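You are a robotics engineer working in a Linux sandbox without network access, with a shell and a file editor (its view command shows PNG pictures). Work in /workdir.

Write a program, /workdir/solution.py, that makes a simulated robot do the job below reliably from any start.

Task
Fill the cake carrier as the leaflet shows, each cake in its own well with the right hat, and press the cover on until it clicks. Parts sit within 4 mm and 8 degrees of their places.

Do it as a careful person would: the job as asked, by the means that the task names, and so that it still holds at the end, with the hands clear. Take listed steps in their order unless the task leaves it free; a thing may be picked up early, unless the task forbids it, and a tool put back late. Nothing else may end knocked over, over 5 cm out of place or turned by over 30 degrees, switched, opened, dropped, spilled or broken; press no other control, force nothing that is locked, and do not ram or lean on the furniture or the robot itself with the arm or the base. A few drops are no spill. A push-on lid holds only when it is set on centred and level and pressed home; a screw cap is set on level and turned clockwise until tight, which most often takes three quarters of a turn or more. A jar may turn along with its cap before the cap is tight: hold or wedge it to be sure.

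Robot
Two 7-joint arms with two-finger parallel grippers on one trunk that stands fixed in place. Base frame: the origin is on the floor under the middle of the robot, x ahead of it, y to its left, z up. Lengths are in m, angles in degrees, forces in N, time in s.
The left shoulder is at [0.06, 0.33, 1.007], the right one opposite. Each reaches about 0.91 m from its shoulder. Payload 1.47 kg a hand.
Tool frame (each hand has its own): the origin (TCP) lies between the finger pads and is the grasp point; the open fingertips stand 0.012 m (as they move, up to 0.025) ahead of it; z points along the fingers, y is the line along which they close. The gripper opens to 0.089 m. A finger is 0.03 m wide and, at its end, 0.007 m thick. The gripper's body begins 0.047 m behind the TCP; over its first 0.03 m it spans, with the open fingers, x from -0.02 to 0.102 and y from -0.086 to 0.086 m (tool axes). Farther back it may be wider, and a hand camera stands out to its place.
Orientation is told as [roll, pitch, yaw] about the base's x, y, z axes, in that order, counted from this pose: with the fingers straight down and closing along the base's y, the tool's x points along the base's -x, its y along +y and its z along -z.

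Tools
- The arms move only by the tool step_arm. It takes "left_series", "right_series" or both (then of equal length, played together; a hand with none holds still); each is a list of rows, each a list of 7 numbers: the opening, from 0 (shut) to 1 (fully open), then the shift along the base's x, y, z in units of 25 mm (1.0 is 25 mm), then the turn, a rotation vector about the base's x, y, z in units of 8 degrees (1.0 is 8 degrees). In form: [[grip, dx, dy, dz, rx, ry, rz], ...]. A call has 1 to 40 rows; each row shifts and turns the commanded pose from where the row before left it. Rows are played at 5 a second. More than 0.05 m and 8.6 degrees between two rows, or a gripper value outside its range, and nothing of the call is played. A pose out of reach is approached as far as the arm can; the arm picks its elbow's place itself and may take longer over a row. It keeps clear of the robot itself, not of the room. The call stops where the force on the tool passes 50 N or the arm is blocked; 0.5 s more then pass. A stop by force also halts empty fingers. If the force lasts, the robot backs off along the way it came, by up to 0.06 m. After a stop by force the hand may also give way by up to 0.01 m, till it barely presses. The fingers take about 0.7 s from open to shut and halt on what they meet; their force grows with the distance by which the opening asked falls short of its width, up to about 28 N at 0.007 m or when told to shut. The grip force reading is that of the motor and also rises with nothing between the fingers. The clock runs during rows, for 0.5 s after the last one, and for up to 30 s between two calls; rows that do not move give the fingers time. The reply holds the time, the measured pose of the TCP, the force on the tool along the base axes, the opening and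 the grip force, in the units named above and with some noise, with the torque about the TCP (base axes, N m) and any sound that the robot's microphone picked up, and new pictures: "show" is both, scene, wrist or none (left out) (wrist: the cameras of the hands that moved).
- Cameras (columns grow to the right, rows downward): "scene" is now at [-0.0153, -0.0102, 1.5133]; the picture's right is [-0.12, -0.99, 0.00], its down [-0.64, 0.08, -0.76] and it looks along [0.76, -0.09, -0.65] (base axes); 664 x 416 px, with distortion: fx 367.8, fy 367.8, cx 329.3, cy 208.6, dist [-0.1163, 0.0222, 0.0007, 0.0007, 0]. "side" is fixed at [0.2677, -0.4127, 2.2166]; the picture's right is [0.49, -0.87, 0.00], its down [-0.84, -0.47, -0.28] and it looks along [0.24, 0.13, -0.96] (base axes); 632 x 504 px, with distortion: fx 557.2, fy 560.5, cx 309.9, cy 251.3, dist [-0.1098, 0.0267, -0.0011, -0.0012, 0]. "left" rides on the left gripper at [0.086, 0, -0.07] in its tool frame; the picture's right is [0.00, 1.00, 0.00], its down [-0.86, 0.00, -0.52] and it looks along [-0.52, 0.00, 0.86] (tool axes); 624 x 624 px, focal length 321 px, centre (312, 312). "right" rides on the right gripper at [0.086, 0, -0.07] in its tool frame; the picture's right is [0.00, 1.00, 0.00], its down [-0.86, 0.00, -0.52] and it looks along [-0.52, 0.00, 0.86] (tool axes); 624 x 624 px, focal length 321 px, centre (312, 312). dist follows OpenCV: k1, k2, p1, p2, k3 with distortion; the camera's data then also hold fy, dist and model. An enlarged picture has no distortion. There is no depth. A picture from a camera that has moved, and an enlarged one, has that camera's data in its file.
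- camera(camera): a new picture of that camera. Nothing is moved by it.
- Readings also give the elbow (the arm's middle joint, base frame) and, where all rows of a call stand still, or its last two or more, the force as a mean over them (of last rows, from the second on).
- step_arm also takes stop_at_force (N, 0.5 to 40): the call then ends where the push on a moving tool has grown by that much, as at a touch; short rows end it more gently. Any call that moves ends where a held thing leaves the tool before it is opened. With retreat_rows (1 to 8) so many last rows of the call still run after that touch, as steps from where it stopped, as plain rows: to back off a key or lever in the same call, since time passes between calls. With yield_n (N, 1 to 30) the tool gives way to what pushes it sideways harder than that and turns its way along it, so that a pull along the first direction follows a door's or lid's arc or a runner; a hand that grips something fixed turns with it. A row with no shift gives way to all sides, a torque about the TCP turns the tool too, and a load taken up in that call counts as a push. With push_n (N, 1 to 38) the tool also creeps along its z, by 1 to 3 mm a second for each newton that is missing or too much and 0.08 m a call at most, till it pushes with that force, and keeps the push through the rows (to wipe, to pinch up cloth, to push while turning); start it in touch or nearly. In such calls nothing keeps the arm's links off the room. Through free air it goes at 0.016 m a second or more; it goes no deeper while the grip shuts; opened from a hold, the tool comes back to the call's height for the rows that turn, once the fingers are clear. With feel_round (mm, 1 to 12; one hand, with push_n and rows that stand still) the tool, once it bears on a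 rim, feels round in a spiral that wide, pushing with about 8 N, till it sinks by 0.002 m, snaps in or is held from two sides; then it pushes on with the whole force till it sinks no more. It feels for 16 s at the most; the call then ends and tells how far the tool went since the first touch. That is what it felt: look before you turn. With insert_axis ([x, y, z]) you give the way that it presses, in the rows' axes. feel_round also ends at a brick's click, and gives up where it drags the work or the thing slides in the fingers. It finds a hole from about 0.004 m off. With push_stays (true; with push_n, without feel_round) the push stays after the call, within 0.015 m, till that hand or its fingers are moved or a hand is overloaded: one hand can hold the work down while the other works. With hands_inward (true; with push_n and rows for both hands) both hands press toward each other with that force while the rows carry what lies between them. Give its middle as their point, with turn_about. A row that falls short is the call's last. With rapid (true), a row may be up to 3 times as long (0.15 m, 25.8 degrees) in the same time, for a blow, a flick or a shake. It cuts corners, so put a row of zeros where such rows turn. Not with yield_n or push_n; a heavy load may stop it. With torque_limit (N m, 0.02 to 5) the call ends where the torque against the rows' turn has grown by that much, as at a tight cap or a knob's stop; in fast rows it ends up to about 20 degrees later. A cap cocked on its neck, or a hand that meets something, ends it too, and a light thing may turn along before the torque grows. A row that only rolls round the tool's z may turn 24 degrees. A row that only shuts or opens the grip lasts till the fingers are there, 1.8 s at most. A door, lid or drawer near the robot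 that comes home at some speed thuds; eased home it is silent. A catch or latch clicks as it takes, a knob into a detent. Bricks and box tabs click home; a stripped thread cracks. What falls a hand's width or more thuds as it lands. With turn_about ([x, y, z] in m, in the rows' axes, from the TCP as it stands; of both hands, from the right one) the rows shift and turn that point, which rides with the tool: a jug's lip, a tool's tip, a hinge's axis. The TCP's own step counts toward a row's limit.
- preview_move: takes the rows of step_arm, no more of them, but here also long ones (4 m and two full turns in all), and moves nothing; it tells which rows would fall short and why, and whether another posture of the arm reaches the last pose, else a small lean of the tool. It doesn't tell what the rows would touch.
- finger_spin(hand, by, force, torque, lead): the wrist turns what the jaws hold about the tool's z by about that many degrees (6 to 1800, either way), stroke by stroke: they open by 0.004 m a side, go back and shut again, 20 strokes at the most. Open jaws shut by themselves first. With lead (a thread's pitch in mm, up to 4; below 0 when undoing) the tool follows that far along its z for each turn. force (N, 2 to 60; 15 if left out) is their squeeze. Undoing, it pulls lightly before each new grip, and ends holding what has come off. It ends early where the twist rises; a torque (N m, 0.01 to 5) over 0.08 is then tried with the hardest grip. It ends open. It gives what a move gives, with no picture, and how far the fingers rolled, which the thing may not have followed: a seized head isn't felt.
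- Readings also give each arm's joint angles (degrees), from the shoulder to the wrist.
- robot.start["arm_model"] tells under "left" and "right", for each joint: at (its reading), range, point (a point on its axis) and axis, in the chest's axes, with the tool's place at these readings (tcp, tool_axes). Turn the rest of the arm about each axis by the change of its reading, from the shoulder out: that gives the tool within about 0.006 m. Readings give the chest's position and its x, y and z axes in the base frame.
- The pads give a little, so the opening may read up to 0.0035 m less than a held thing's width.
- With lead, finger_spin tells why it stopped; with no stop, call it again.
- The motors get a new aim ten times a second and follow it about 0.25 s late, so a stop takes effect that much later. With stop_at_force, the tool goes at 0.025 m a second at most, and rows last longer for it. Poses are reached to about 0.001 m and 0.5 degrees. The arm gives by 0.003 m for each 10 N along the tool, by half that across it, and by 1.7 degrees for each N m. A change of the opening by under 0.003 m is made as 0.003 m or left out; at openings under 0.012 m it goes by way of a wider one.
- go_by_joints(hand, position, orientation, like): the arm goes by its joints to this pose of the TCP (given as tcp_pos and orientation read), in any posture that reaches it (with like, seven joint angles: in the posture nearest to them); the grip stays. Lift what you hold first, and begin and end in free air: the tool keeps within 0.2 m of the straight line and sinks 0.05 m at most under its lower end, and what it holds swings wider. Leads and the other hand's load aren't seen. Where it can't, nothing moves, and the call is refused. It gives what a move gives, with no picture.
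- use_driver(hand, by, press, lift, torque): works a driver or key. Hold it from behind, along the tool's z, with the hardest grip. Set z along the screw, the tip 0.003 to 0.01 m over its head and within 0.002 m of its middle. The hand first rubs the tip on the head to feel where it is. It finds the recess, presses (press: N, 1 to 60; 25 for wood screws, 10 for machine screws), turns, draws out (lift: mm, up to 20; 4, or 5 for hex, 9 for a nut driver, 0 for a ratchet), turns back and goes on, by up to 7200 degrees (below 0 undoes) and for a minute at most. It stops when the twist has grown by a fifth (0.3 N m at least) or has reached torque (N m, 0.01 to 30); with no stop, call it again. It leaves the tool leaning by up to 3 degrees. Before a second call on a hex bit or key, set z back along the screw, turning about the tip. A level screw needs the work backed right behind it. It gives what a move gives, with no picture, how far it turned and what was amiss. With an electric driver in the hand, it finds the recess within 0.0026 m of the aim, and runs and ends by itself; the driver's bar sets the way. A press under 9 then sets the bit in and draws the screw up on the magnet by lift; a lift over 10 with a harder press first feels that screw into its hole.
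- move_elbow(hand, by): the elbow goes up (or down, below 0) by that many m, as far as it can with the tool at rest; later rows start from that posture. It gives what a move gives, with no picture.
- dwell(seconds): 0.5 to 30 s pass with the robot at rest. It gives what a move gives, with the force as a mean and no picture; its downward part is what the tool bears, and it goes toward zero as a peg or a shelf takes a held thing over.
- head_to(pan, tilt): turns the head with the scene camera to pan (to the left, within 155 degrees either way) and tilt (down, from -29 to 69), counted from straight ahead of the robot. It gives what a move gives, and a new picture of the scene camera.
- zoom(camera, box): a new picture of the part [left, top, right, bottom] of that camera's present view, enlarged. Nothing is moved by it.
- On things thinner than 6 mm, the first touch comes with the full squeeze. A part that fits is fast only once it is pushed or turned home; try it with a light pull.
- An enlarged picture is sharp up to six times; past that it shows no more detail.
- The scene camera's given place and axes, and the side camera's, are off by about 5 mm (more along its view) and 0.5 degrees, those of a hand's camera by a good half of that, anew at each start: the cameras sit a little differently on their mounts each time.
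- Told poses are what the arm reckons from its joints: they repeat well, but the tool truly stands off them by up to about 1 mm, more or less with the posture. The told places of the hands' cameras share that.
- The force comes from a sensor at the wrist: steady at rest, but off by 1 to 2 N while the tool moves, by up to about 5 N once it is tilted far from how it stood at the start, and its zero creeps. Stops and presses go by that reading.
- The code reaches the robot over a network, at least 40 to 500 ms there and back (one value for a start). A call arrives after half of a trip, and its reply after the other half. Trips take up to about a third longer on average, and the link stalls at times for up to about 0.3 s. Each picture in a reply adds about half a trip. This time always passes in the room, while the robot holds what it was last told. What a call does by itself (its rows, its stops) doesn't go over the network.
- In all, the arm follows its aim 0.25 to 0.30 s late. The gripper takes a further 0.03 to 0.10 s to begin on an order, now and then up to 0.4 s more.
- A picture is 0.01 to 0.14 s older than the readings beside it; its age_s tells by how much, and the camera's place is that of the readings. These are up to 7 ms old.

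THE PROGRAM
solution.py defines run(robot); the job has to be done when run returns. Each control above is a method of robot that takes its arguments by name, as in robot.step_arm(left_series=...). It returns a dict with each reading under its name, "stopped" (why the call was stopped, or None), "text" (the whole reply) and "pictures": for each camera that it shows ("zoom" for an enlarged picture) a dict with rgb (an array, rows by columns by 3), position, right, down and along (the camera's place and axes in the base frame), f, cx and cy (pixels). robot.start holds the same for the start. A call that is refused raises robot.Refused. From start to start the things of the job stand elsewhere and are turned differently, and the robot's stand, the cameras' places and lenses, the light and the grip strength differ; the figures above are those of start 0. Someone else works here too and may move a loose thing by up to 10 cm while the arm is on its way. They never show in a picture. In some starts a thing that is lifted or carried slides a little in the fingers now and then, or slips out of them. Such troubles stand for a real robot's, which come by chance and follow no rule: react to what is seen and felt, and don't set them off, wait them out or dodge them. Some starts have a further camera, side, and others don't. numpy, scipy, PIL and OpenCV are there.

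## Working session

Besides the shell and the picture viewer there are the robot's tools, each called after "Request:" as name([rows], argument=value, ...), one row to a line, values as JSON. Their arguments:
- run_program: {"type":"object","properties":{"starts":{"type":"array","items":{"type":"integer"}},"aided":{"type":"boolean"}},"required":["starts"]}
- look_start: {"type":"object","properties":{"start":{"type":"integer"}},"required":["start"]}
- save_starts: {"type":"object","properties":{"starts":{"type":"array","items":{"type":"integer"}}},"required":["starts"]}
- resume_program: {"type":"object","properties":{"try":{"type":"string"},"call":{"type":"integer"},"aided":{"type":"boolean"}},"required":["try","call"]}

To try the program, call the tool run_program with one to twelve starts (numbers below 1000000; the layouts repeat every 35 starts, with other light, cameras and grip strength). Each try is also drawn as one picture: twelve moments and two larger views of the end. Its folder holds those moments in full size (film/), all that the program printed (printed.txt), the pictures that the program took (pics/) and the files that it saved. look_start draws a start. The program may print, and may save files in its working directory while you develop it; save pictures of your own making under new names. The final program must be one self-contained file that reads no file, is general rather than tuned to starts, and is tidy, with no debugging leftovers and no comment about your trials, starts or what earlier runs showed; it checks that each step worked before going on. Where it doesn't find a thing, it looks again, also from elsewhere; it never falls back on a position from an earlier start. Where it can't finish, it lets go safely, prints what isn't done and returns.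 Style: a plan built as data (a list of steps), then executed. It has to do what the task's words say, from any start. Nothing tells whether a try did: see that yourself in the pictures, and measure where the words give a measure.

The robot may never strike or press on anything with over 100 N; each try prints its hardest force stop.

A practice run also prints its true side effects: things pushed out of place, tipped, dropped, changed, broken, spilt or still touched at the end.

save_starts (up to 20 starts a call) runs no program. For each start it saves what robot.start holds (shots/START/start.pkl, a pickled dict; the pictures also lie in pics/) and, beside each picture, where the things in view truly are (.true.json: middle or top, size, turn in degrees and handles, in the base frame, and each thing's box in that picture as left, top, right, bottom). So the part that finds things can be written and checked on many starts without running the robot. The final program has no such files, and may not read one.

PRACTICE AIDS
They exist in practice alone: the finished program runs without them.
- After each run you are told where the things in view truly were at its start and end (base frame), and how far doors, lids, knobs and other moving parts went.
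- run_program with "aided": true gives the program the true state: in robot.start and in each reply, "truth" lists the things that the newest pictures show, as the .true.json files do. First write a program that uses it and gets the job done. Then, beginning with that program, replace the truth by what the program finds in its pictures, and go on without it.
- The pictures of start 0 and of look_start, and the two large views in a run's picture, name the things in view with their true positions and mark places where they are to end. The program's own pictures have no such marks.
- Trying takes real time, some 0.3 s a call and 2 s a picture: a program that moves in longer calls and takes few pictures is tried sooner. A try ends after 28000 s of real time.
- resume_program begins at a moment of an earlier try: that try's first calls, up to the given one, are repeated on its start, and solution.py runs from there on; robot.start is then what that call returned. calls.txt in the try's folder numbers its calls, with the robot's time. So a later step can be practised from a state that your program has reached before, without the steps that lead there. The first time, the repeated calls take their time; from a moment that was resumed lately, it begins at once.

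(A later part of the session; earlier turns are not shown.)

```bash
cd /workdir && cat src/f_job.py
```

```text
# ---------------------------------------------------------------- the job

# Where the cameras survey the table from: the hand, the place along the table and the lean. The first two are homes.
STATIONS = (("right", -0.42, 12), ("left", 0.38, 0), ("left", 0.1, 15), ("right", -0.17, -5))
# The least share of its edges by which a thing counts as found, and by which a known one counts as still there.
SEEN = {"base": 0.35, "insert": 0.35, "cover": 0.41, "block": 0.3, "sheet": 0.2, "leaflet": 0.3, "cake": 0.5,
        "hat": 0.5}
SEEN_AGAIN = 0.35
# The share from which a part needs no closer look.
SURE = {"insert": 0.65, "cover": 0.55, "cake": 0.7, "hat": 0.7}
# The force that counts as a touch, and how far above its seat a part that has gone in may meet that.
TOUCH = {"insert": 6, "cover": 6, "block": 6, "cake": 3, "hat": 2.5}
ENTERED = {"insert": 0.004, "cover": 0.007, "cake": 0.009, "hat": 0.004}
# To draw a wedged hat out: the forces on the block and on the hat, and the opening that grips it.
HOLD_DOWN, PULL, PULL_SQUEEZE = 33, 15, 0.012
# For each kind on its seat: the height that the fingers stay above, how far it may sink, and the hovering height.
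SEATING = {"insert": (0.022, 0, 0.08), "cake": (0.023, 0, 0.08), "hat": (0.0505, 0.008, 0.08),
           "cover": (0, 0, COVER_RISE)}
# The opening at which the camera sees enough between the fingers.
PEEP = 0.038
IN_HAND_SLACK = (0.004, 0.0005, 0.004, 1.5, 8, 1.5)
# Ways in which a thing may have swung or slid in the fingers.
SWAYS = [np.eye(4), shift(z=0.006), shift(x=-0.006)]
SWAYS += [turn(axis, way * degrees) for degrees in range(6, 31, 6) for axis in (X, Y) for way in (1, -1)]
SEATED_SLACK = (0.004, 0.004, 0.001, 1, 1, 1)
FREE_SLACK = (0.006, 0.006, 0.012, 12, 12, 12)
# So many tries in a row may bring the job no further before it is given up.
TRIES = 6


@dataclass(eq=False)
class Step:
    """A part to be set on its seat, which is given in the frame of an earlier step's part."""
    kind: str
    colour: str = ""
    host: "Step" = None
    seat: np.ndarray = None
    thing: Thing = None

    def __str__(self):
        return f"{self.colour} {self.kind}".strip()

    @property
    def place(self):
        deck, sink, rise = SEATING[self.kind]
        return Place(self.host.thing.pose @ self.seat, TABLE_Z + deck, sink, self.host.thing, rise)


def make_plan(base, recipe, left, right):
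    """The leaflet's steps; far wells come first, so that no hand reaches over what is already in place."""
    wells = apply(base.pose, WELLS)
    first = Step("base", thing=base)
    insert = Step("insert", host=first, seat=shift(z=FLOOR))
    cakes = [Step("cake", flavour, insert, shift(*well)) for well, (flavour, _) in zip(WELLS, recipe)]
    hats = [Step("hat", colour, cake, shift(z=CAKE_TOP)) for cake, (_, colour) in zip(cakes, recipe)]
    return [first, insert, *(cakes[i] for i in np.argsort(-norm(wells - left))),
            *(hats[i] for i in np.argsort(-norm(wells - right))), Step("cover", host=first, seat=shift(z=FLOOR))]


@dataclass
class Load:
    """What a hand holds, and where it came from."""
    hand: Hand
    thing: Thing
    grip: Grip
    origin: Place


class Job:
    def __init__(self, robot):
        self.robot = robot
        self.hands = {}
        for name in ("left", "right"):
            self.hands[name] = Hand(robot, name, self.hands)
        self.room = Room(list(self.hands.values()))
        self.plan, self.views, self.earlier, self.load = [], [], [], None
        self.base = self.block_home = None
        self.chance = np.random.default_rng(0)

    # ---- moving about

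    def partner_boxes(self, hand):
        other = self.room.partner(hand)
        return other.boxes(other.joints, other.opening, BERTH)

    def swing(self, hand, posture, opening):
        """Bring an arm to a posture through free air; the fingers close before it and open after it."""
        if hand.pose[2, 3] < TABLE_Z + 0.07:
            hand.lift(shift(z=Place.rise) @ hand.aim)
        hand.grip(min(hand.opening, opening))
        balls, thing = hand_balls(hand.opening), None
        if self.load and self.load.hand is hand:
            thing, grip = self.load.thing, self.load.grip
            balls = np.vstack([hand_balls(grip.width), carried(inverse(grip.pose), thing.balls())])
        solids = Solids(self.room.boxes(hand, 0.055, self.partner_boxes(hand)) + self.room.others(thing))
        for via in hand.route(hand.joints, posture, balls, solids):
            hand.go(via)
        hand.grip(opening)

    def park(self, hand):
        if not hand.parked:
            self.swing(hand, hand.home, FULL_WIDTH)

    def travel(self, hand, posture, opening=FULL_WIDTH):
        self.park(self.room.partner(hand))
        self.swing(hand, posture, opening)

    # ---- looking

    def inspect(self, point, radius, distance, leans=(0, 15, 30, -25, 40), earlier=()):
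        hand, posture = self.room.viewpoint(point, distance, leans, earlier)
        if posture is None:
            return None
        self.travel(hand, posture)
        return hand.zoom(point, radius)

    def sees(self, thing, *views, slack=None):
        """Measure a known thing anew, with what may lie before it masked out; tells whether it is there."""
        views = [view.copy() for view in views]
        for view, other in itertools.product(views, self.room.things):
            opaque = not other.shape.turns or (self.load and other is self.load.thing and other.kind != "cover")
            nearer = norm(other.middle - view.eye) < norm(thing.middle - view.eye) - 0.005
            if other is not thing and opaque and (nearer or other.middle[2] > thing.middle[2] - 0.003):
                view.hide(other.hull())
        before = thing.pose
        seen = thing.measure(views, slack) > SEEN_AGAIN
        thing.pose = thing.pose if seen else before
        return seen

    def close_up(self, hand, thing):
        return hand.zoom(thing.middle, thing.radius + 0.015)

    def find_table(self):
        picture = self.robot.start["pictures"]["scene"]
        for pan, down in ((0, 45), (-15, 50), (15, 40), (0, 55)):
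            table, score = find_table(View(picture, wood_gains(picture)))
            if score > 0.4:
                return table
            picture = self.robot.head_to(pan=pan, tilt=down)["pictures"]["scene"]
        raise Trouble("the table is not to be seen")

    def overview(self):
        """Pictures of the whole table, from a little elsewhere each time."""
        room, pictures = self.room, []
        room.table = self.find_table() if room.table is None else room.table
        self.earlier = (self.loose() + self.earlier)[:40]
        room.things, room.kept_free, room.found = [], [], set()
        for k, (name, y, lean) in enumerate(STATIONS):
            hand, at = self.hands[name], np.array([0.15, y, 0.47])
            if self.views and k > 1:
                at += self.chance.uniform((-0.06, -0.12, -0.03), (0.06, 0.08, 0.03))
            at = np.maximum(apply(room.table, [at])[0], (0.42, -9, 0))
            poses = [camera_pose(at, heading(room.table[:, 0]) + aside, lean) for aside in (0, 12, -12)]
            options = [hand.posture(pose, hand_balls(FULL_WIDTH), Solids(room.boxes(hand))) for pose in poses]
            posture = min(options, key=lambda option: option[1])[0]
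            if posture is not None:
                self.travel(hand, posture)
                hand.home = posture if k < 2 else hand.home
                pictures.append((hand, hand.picture()))
        if not self.views:
            for name, hand in self.hands.items():
                hand.calibrate([self.robot.start["pictures"][name]] + [one for h, one in pictures if h is hand])
        self.views = [hand.view(picture) for hand, picture in pictures]

    def guesses(self, part, count):
        """Where things like a part may be: as all pictures show it, as it was before, as single pictures show it."""
        area = apply(self.room.table, [[0.3, 0, 0]])[0], (0.4, 0.66)
        yield from find(self.views, part, *area, count)
        for guess in (part.at(one.pose) for one in self.earlier if one.is_a(part)):
            self.sees(guess, *self.views)
            yield guess
        if part.kind in SEATING:
            singles = [one for view in self.views for one in find([view], part, *area, count + 2)]
            yield from sorted(singles, key=lambda one: -one.share)

    def look_closer(self, guess):
        """What near pictures show at a guess. It takes two unless the thing plainly lies on the table."""
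        big, views = bool(guess.shape.turns), []
        area = guess.middle, (0.1, 0.1) if big else (0.045, 0.045)

        def look():
            view = self.inspect(guess.middle, *((0.25, 0.36) if big else (0.085, 0.25)), earlier=views)
            if view:
                for known in filter(guess.is_a, self.room.things):
                    view.hide(known.hull())
                views.append(view)
            return view

        if not look():
            return []
        found = find(views, guess, *area, 2)
        found = [thing for thing in found if thing.share > SURE[thing.kind] and not self.over_base(thing)]
        perched = list(filter(self.room.perched, found))
        if perched or not found:
            look()
            found = [thing for thing in found if thing not in perched] + (self.fallen(guess, views, area) or perched)
        return [self.check_wedged(thing, views) for thing in found]

    def fallen(self, part, views, area):
        """The thing like a part that the pictures show best, however it lies, as a list of one or none."""
        odd = [(score, part.at(pose)) for score, pose in part.candidates(views, *area, 2, part.odd_rests())[:24]]
        seen = [(score, thing) for score, thing in odd
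                if self.sees(thing, *views, slack=FREE_SLACK) and not self.room.afloat(thing)]
        return [thing for _, thing in sorted(seen, key=lambda one: -one[1].share - one[0] / 5)[:1]]

    def check_wedged(self, thing, views):
        """A hat that sticks in the block beside the holes is wedged."""
        block = self.room.holder(thing)
        if block:
            self.sees(block, *views)
            thing.wedged = norm((apply(block.pose, BLOCK_HOLES) - thing.pose[:3, 3])[:, :2]).min() > 0.0016
        return thing

    def over_base(self, thing):
        return self.base is not None and thing.is_over(self.base)

    def search(self, kind, colour="", count=1):
        """Add so many loose things of a kind to the room; hats and parts that look doubtful get a closer look."""
        part, found, tried = Thing(kind, colour), [], []
        known = [thing for thing in self.room.things if thing.is_a(part)]

        def apart(thing, others, distance):
            return all(norm(thing.middle - other.middle) > distance for other in others)

        for guess in self.guesses(part, count + len(known)):
            if not apart(guess, known + found + tried, 0.03):
                continue
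            tried.append(guess)
            doubtful = kind in SURE and (guess.share < SURE[kind] or tilt(guess.pose) > 12 or self.over_base(guess))
            for thing in self.look_closer(guess) if doubtful or kind == "hat" else [guess]:
                if len(found) < count and thing.share > SEEN[kind] and apart(thing, known + found, 0.02):
                    self.room.things.append(thing)
                    self.room.found.add(kind)
                    found.append(thing)
            if len(found) == count or len(tried) == count + 6:
                break
        return found

    def require(self, kind, colour="", count=1):
        found = self.search(kind, colour, count)
        if len(found) < count:
            raise Trouble(f"no {Thing(kind, colour)} is to be seen")
        return found[0]

    def read_recipe(self, leaflet):
        plan_at = (leaflet.pose @ LEAFLET_PLAN)[:3, 3]
        for distance in (0.35, 0.28, 0.42):
            view = self.inspect(plan_at, 0.1, distance, (40, 25))
            recipe = read_leaflet(view, leaflet) if view else None
            if recipe:
                return recipe
        raise Trouble("the leaflet cannot be read")

    def survey(self):
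        """Find everything, make the plan if there is none yet, and see which of its steps are done."""
        self.overview()
        leaflet = self.require("leaflet")
        for block in [self.require("block")] if self.block_home else self.search("block"):
            align(block, next((one for one in self.earlier if one.kind == "block"), block).pose)
        self.search("sheet")
        cover = self.require("cover")
        if self.over_base(cover):
            self.room.things += [step.thing for step in self.plan if step.thing]
            self.set_aside(cover)
            return self.survey()
        self.base = self.require("base")
        for view in self.views:
            view.hide(apply(leaflet.pose @ LEAFLET_SHEET, grid((-0.21, 0.21), (0.015, 0.297), 0)))
        if not self.plan:
            shoulders = (hand.shoulder for hand in self.hands.values())
            self.plan = make_plan(self.base, self.read_recipe(leaflet), *shoulders)
        self.plan[0].thing = align(self.base, self.plan[0].thing.pose)
        for step in self.done():
            step.thing.pose = step.place.pose
            self.room.things.append(step.thing)
        self.views.append(self.review())
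        wanted = [(step.kind, step.colour) for step in self.undone()[:-1]]
        for part in dict.fromkeys(wanted):
            self.require(*part, wanted.count(part))

    def review(self):
        """Look into the carrier from above: a step counts as done if its part is on its seat. Gives the picture."""
        view = self.inspect(self.base.middle, 0.17, 0.28)
        if not view or not self.sees(self.base, view):
            raise Trouble("the base is not where it was")
        for step in self.plan[1:-1]:
            thing, least = step.thing or Thing(step.kind, step.colour), 0 if step.thing else SURE[step.kind]
            self.room.things = [other for other in self.room.things if other is not thing]
            step.thing = None
            if step.host.thing and self.seated(thing, step, view) and thing.share > least:
                step.thing = thing
                self.room.things.append(thing)
        return view

    def seated(self, thing, step, view):
        thing.pose = seat = step.place.pose
        fine = self.sees(thing, view, slack=SEATED_SLACK if thing.kind == "cake" else None)
        off = thing.pose[:3, 3] - seat[:3, 3]
        fine = fine and norm(off[:2]) < 0.004 and abs(off[2]) < 0.005 and tilt(thing.pose) < 8
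        if fine:
            thing.pose = planar(*thing.pose[:2, 3], heading(thing.pose[:, 0]), seat[2, 3])
        return fine

    # ---- handling

    def pick(self, thing, goal):
        """Take a thing up; gives where to put it: at the goal, or at a spot from which it can be taken there."""
        for _ in range(5):
            _, rough, place = self.room.transfer(thing, goal)
            if not rough:
                self.make_room(thing, goal)
                continue
            self.room.tried.append(rough)
            self.travel(rough.hand, rough.posture, rough.grip.approach)
            take = self.draw_out if rough.helper else self.seize
            if take(thing, rough):
                rough.hand.lift(shift(z=self.load.origin.rise) @ rough.hand.aim)
                return place
        raise Trouble(f"there is no way to take the {thing}")

    def seize(self, thing, rough):
        """From above a thing, measure it, go down and grip it; tells whether the chosen way was still free."""
        hand, grip = rough.hand, rough.grip
        if hand.opening < PEEP and self.room.gap(carried(hand.pose, hand_balls(PEEP)), thing) > 0.003:
            hand.grip(PEEP)
        if not self.sees(thing, self.close_up(hand, thing)):
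            raise Trouble(f"the {thing} is not where it was")
        hand.grip(grip.approach)
        site = self.room.site(thing)
        origin = Place(thing.pose, sink=0.002, rise=site.rise)
        fine = self.room.reach(hand, thing, grip, site, False, rough.pose, self.partner_boxes(hand))
        if fine.cost == np.inf or norm(fine.pose[:3, 3] - rough.pose[:3, 3]) > 0.012:
            return False
        above = shift(z=origin.rise) @ fine.pose
        hand.line(above)
        if hand.lower(fine.pose, max(TOUCH[thing.kind], 3)) > 0.003:
            hand.lift(above)
            return False
        hand.grip(grip.squeeze)
        self.load = Load(hand, thing, grip, origin)
        if thing.kind == "block":
            self.block_home = self.block_home or origin
        if not self.holding() or abs(hand.read("width") - grip.width) > 0.004:
            self.release(above)
            raise Trouble(f"the grip on the {thing} missed")
        return True

    def hold_down(self, block, press):
        """Bear on the block with shut fingers."""
        hand = press.hand
        self.block_home = self.block_home or Place(block.pose, sink=0.002)
        self.swing(hand, press.posture, 0)
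        hand.line(shift(z=Place.rise) @ press.pose, rest=2)
        if abs(hand.lower(shift(z=-0.01) @ press.pose, 4) - 0.01) > 0.005:
            raise Trouble(f"the {block} is not where it was")
        hand.bear_down(HOLD_DOWN)

    def draw_out(self, hat, rough):
        """Ease a wedged hat out of the block with a gentle, steady pull, gripping it anew as it comes."""
        hand = rough.hand
        self.hold_down(self.room.holder(hat), rough.helper)
        for _ in range(12):
            if not self.seize(hat, rough):
                return False
            hand.grip(PULL_SQUEEZE)
            start, idle = hand.pose, hand.read("contact_force")[2]
            rough = replace(rough, pose=start)
            for _ in range(10):
                rough.helper.hand.bear_down(HOLD_DOWN)
                hand.bear(idle - PULL)
                if not self.holding():
                    break
                if hand.pose[2, 3] > start[2, 3] + 0.018:
                    return True
            hand.line(hand.pose, 0.004)
            self.release(shift(z=Place.rise) @ start)
        raise Trouble(f"the {hat} does not come out of the block")

    def carry(self, thing, goal):
        """Take a thing up with a grip that can set it down at the goal, by way of other spots if need be."""
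        self.clear(thing, goal)
        for _ in range(3):
            place = self.pick(thing, goal)
            if place is goal:
                return
            self.release(self.set_down(place))
        raise Trouble(f"no grip takes the {thing} to its place")

    def bring(self, thing, goal):
        self.carry(thing, goal)
        self.release(self.set_down(goal))

    def set_aside(self, thing):
        self.room.kept_free.append((shift(*self.base.middle), (0, 0, 0), 0.18))
        self.release(self.set_down(self.pick(thing, None)))
        self.room.kept_free = []

    def shut_in(self, thing):
        """Whether the cakes and hats that are in place keep the hands from a loose part."""
        parts = [step.thing for step in self.done() if step.colour]
        room = self.room.without(self.movable(thing))
        return bool(parts and not room.transfer(thing, None)[1] and room.without(parts).transfer(thing, None)[1])

    def dig_out(self, stray):
        """Set aside a part that has fallen into or behind the carrier, after those that leave the fingers no room."""
        while self.shut_in(stray):
            done = sorted(self.done(), key=lambda step: norm(step.thing.middle - stray.middle - 0.2 * Z))
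            topmost = (step for step in done if step.colour and not any(other.host is step for other in done))
            step = next((step for step in topmost if self.room.transfer(step.thing, None)[1]), None)
            if not step:
                break
            neighbour, step.thing = step.thing, None
            self.set_aside(neighbour)
        self.set_aside(stray)

    def make_room(self, thing, goal):
        """Move what keeps the hands from a thing or its goal; that may be the block in which it is wedged."""
        other, spot = self.room.clearing(thing, goal, self.movable(thing))
        if not spot:
            raise Trouble(f"there is no way to take the {thing}")
        self.bring(other, spot)

    def holding(self):
        hand, grip = self.load.hand, self.load.grip

        def felt():
            return hand.read("width") > max(grip.squeeze + 0.0004, 0.0015) and hand.read("finger_force") > 1

        for _ in range(2):
            if not felt():
                hand.line(hand.aim, rest=3)
        return felt()

    def check_hold(self):
        if not self.holding():
            raise Trouble(f"the {self.load.thing} slipped out of the fingers")

    def release(self, above):
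        hand, grip = self.load.hand, self.load.grip
        self.load = None
        hand.grip(grip.release)
        hand.lift(above)

    def measure_hold(self):
        """See how the held thing really lies in the fingers."""
        load = self.load
        thing = load.thing
        thing.pose = load.hand.pose @ inverse(load.grip.pose)
        view = self.close_up(load.hand, thing)
        self.check_hold()
        across = load.grip.pose[:3, 1]
        squashed = frame(np.eye(3) - thing.shape.squash * np.outer(across, across))
        pinch, fits = shift(z=tip_ahead(load.grip.width) - 0.005), []
        for sway in SWAYS:
            for first_reach in (0.003, 0.008):
                pose = view.tool @ pinch @ sway @ inverse(load.grip.pose @ pinch) @ squashed
                for reach in (first_reach, 0.003):
                    pose, share = fit([view], thing.shape.edges, pose, IN_HAND_SLACK, np.geomspace(reach, 0.001, 4),
                                      view.tool[:3, :3])
                fits.append((share + 0.05 * (sway is SWAYS[0]), pose))
            share, pose = max(fits, key=lambda one: one[0])
            if share > 0.65:
                break
        if share > SEEN_AGAIN:
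            thing.pose, thing.share = pose @ inverse(squashed), share
            load.grip = replace(load.grip, pose=inverse(thing.pose) @ view.tool)
        return share > SEEN_AGAIN

    def set_down(self, place):
        """Lower the held thing onto a place, or onto the seat of a step; gives the pose to withdraw to."""
        load, step = self.load, place if isinstance(place, Step) else None
        hand, thing = load.hand, load.thing
        place = step.place if step else place
        rough = None
        for _ in range(5):
            self.check_hold()
            if not rough:
                rough = self.room.reach(hand, thing, load.grip, place, True)
                if rough.cost == np.inf:
                    break
                self.travel(hand, rough.posture, hand.opening)
            if not self.measure_hold() and step:
                raise Trouble(f"the {thing} is not to be seen in the fingers")
            if step:
                self.check_host(hand, place.host)
                place = step.place
            fine = self.room.reach(hand, thing, load.grip, place, True, rough.pose)
            if fine.cost == np.inf:
                rough = None
                continue
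            above = shift(z=place.rise) @ fine.pose
            hand.line(above)
            self.check_hold()
            short = hand.lower(fine.pose, TOUCH[thing.kind])
            self.check_hold()
            if short < (ENTERED[thing.kind] if step else 0.009):
                thing.pose = load.origin.pose
                self.room.move(thing, place.pose)
                return above
            hand.lift(above)
        raise Trouble(f"the {thing} does not go into its place")

    def check_host(self, hand, host):
        """Measure what the held thing is to be set on; the other hand looks where the insert hides the base."""
        if self.load.thing.kind == "insert":
            twin = host.at(host.pose)
            there = self.sees(twin, self.close_up(self.room.partner(hand), twin))
            there = there and norm(twin.middle - host.middle) < 0.008 and angle(twin.pose, host.pose) < 3
        else:
            there = self.sees(host, self.close_up(hand, host), slack=LEVEL_SLACK)
        if not there:
            raise Trouble(f"the {host} is not where it was")

    def press(self):
        """Press the held cover down until it clicks."""
        hand = self.load.hand
        for force in (30, 36, 40):
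            hand.line(shift(z=-0.045) @ hand.aim, 0.002, stop_at_force=force)
            if "snap" in hand.reply["text"]:
                return True
        return False

    def clear(self, thing, place):
        """Set aside the parts that lie where a thing is to go, or that it would shut in."""
        coming = thing.at(place.pose)
        for other in self.loose():
            if other is not thing and other.kind in SEATING and self.room.hampers(coming, other):
                self.room.kept_free = coming.boxes()
                self.set_aside(other)

    def loose(self):
        placed = [step.thing for step in self.plan]
        return [thing for thing in self.room.things if thing not in placed]

    def movable(self, thing):
        return [other for other in self.loose() if other is not thing and other.kind in GRIPS]

    def do(self, step):
        choice = [thing for thing in self.loose() if thing.is_a(step)]
        thing = min(choice, key=lambda one: self.room.transfer(one, step.place)[0]) if choice[1:] else choice[0]
        self.carry(thing, step.place)
        hand, above = self.load.hand, self.set_down(step)
        if step.kind == "cover" and self.press():
            step.thing = thing
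        self.release(above)
        if step.kind != "cover" and self.seated(thing, step, self.close_up(hand, thing)):
            step.thing = thing
        if not step.thing:
            raise Trouble(f"the {thing} does not sit right")
        self.room.tried = []

    def put_block_back(self):
        for block in (thing for thing in self.room.things if thing.kind == "block" and self.block_home):
            off = inverse(self.block_home.pose) @ block.pose
            if norm(off[:3, 3]) > 0.02 or angle(off, np.eye(4)) > 10:
                self.bring(block, self.block_home)

    def check_cover(self):
        """Glance at the loose cover: it is tall enough to be in the arms' way if it has been moved."""
        for cover in (thing for thing in self.loose() if thing.kind == "cover"):
            hand = min(self.hands.values(), key=lambda one: norm(one.tool_pose(one.home)[:3, 3] - cover.middle))
            self.park(hand)
            if not self.sees(cover, self.close_up(hand, cover)):
                raise Trouble("the cover is not where it was")

    def done(self):
        return [step for step in self.plan[1:] if step.thing]

    def undone(self):
        return [step for step in self.plan if not step.thing]

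    def work(self):
        self.survey()
        for thing in self.loose():
            if thing.colour and (self.over_base(thing) or self.shut_in(thing)):
                self.dig_out(thing)
        for step in self.undone():
            if step.kind == "cover":
                self.put_block_back()
                self.review()
                if self.undone() != [step]:
                    raise Trouble(f"the {self.undone()[0]} has left its place")
            self.do(step)
            self.check_cover()

    def let_go(self):
        """Put down what is held, where it came from or wherever there is room, and bring both arms home."""
        if self.load and self.holding():
            load = self.load
            places = [load.origin] + self.room.spots(load.thing, load.origin.pose[:3, 3])[:300]
            places = (place for place in places
                      if self.room.reach(load.hand, load.thing, load.grip, place, True).cost < np.inf)
            for place in itertools.islice(places, 3):
                try:
                    self.release(self.set_down(place))
                    break
                except Trouble as trouble:
                    print(trouble)
        if self.load:
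            hand = self.load.hand
            above = shift(z=max(TABLE_Z + 0.12 - hand.pose[2, 3], 0)) @ hand.pose
            if self.holding():
                hand.line(shift(z=-0.25) @ hand.pose, 0.002, stop_at_force=3)
            self.earlier.insert(0, self.load.thing.at(planar(*hand.pose[:2, 3], 0)))
            self.release(above)
        for hand in sorted(self.hands.values(), key=lambda hand: hand.parked):
            self.park(hand)


def align(thing, like):
    """The thing, which looks the same from both ends, told by the pose that is nearer to an earlier one."""
    poses = thing.pose @ symmetries(2)
    thing.pose = poses[angle(poses, like).argmin()]
    return thing


def run(robot):
    job, fewest, tries = Job(robot), np.inf, 0
    while fewest and tries < TRIES:
        for task in (job.work, job.let_go):
            try:
                task()
            except (Trouble, robot.Refused) as trouble:
                print(trouble)
        tries += 1
        if job.plan and len(job.undone()) < fewest:
            fewest, tries = len(job.undone()), 0
    if fewest:
        print("Not in place:", ", ".join(map(str, job.undone())) or "everything")
    else:
        print("The carrier is filled and its cover has clicked home.")
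```

```bash
cd /workdir && sed -n 562,580p solution.py && sed -n 804,816p solution.py && grep -n -w -E 'measured|variant' src/*.py
```

```text
    best = np.unravel_index(score.argmax(), score.shape)
    return planar(*place[best], yaw[best]), score[best]


def find(views, part, centre, half, count):
    """Up to count things like a part in a rectangle of the table, the surest first."""
    trials = []
    for score, pose in part.candidates(views, centre, half, count + 1):
        thing = part.at(pose)
        trials.append((thing.measure(views) + score / 3, thing))
    found = []
    for _, thing in sorted(trials, key=lambda trial: -trial[0]):
        if all(norm(thing.middle - other.middle) > 0.02 for other in found):
            found.append(thing)
    return found[:count]


def read_leaflet(view, leaflet):
    """The flavour and the hat that the leaflet's view from above shows in each well, or None if it is unclear."""
            return (self.gap(steps, tool_balls, solids) > np.minimum(least, margin) - ease).all()

        def tightened(*vias):
            path = np.array([start, *vias, goal])
            for k in chance.integers(1, len(path) - 1, 200):
                trial = path.copy()
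                trial[k] += chance.uniform(0, 0.3) * (path[[k - 1, k + 1]].mean(0) - path[k])
                trial[k] = np.clip(trial[k] + chance.normal(0, 0.08, 7), *self.limits.T)
                if self.length(trial) < self.length(path) and all(free(trial[k], path[k + i], 0.012) for i in (-1, 1)):
                    path = trial
            return list(path[1:])

        if free(start, goal):
```

```bash
cd /workdir && sed -i 's/\btrials\b/rated/g; s/lambda trial: -trial\[0\]/lambda one: -one[0]/' src/c_things.py && sed -i 's/\btrial\b/bent/g' src/d_arm.py && ./build.sh final && diff /tmp/final_v1.py solution.py; cp solution.py /tmp/final_v1.py; cp -r src /tmp/src_041
```

```text
1948 solution.py
568c568
<     trials = []
---
>     rated = []
571c571
<         trials.append((thing.measure(views) + score / 3, thing))
---
>         rated.append((thing.measure(views) + score / 3, thing))
573c573
<     for _, thing in sorted(trials, key=lambda trial: -trial[0]):
---
>     for _, thing in sorted(rated, key=lambda one: -one[0]):
809,813c809,813
<                 trial = path.copy()
<                 trial[k] += chance.uniform(0, 0.3) * (path[[k - 1, k + 1]].mean(0) - path[k])
<                 trial[k] = np.clip(trial[k] + chance.normal(0, 0.08, 7), *self.limits.T)
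<                 if self.length(trial) < self.length(path) and all(free(trial[k], path[k + i], 0.012) for i in (-1, 1)):
<                     path = trial
---
>                 bent = path.copy()
>                 bent[k] += chance.uniform(0, 0.3) * (path[[k - 1, k + 1]].mean(0) - path[k])
>                 bent[k] = np.clip(bent[k] + chance.normal(0, 0.08, 7), *self.limits.T)
>                 if self.length(bent) < self.length(path) and all(free(bent[k], path[k + i], 0.012) for i in (-1, 1)):
>                     path = bent
```

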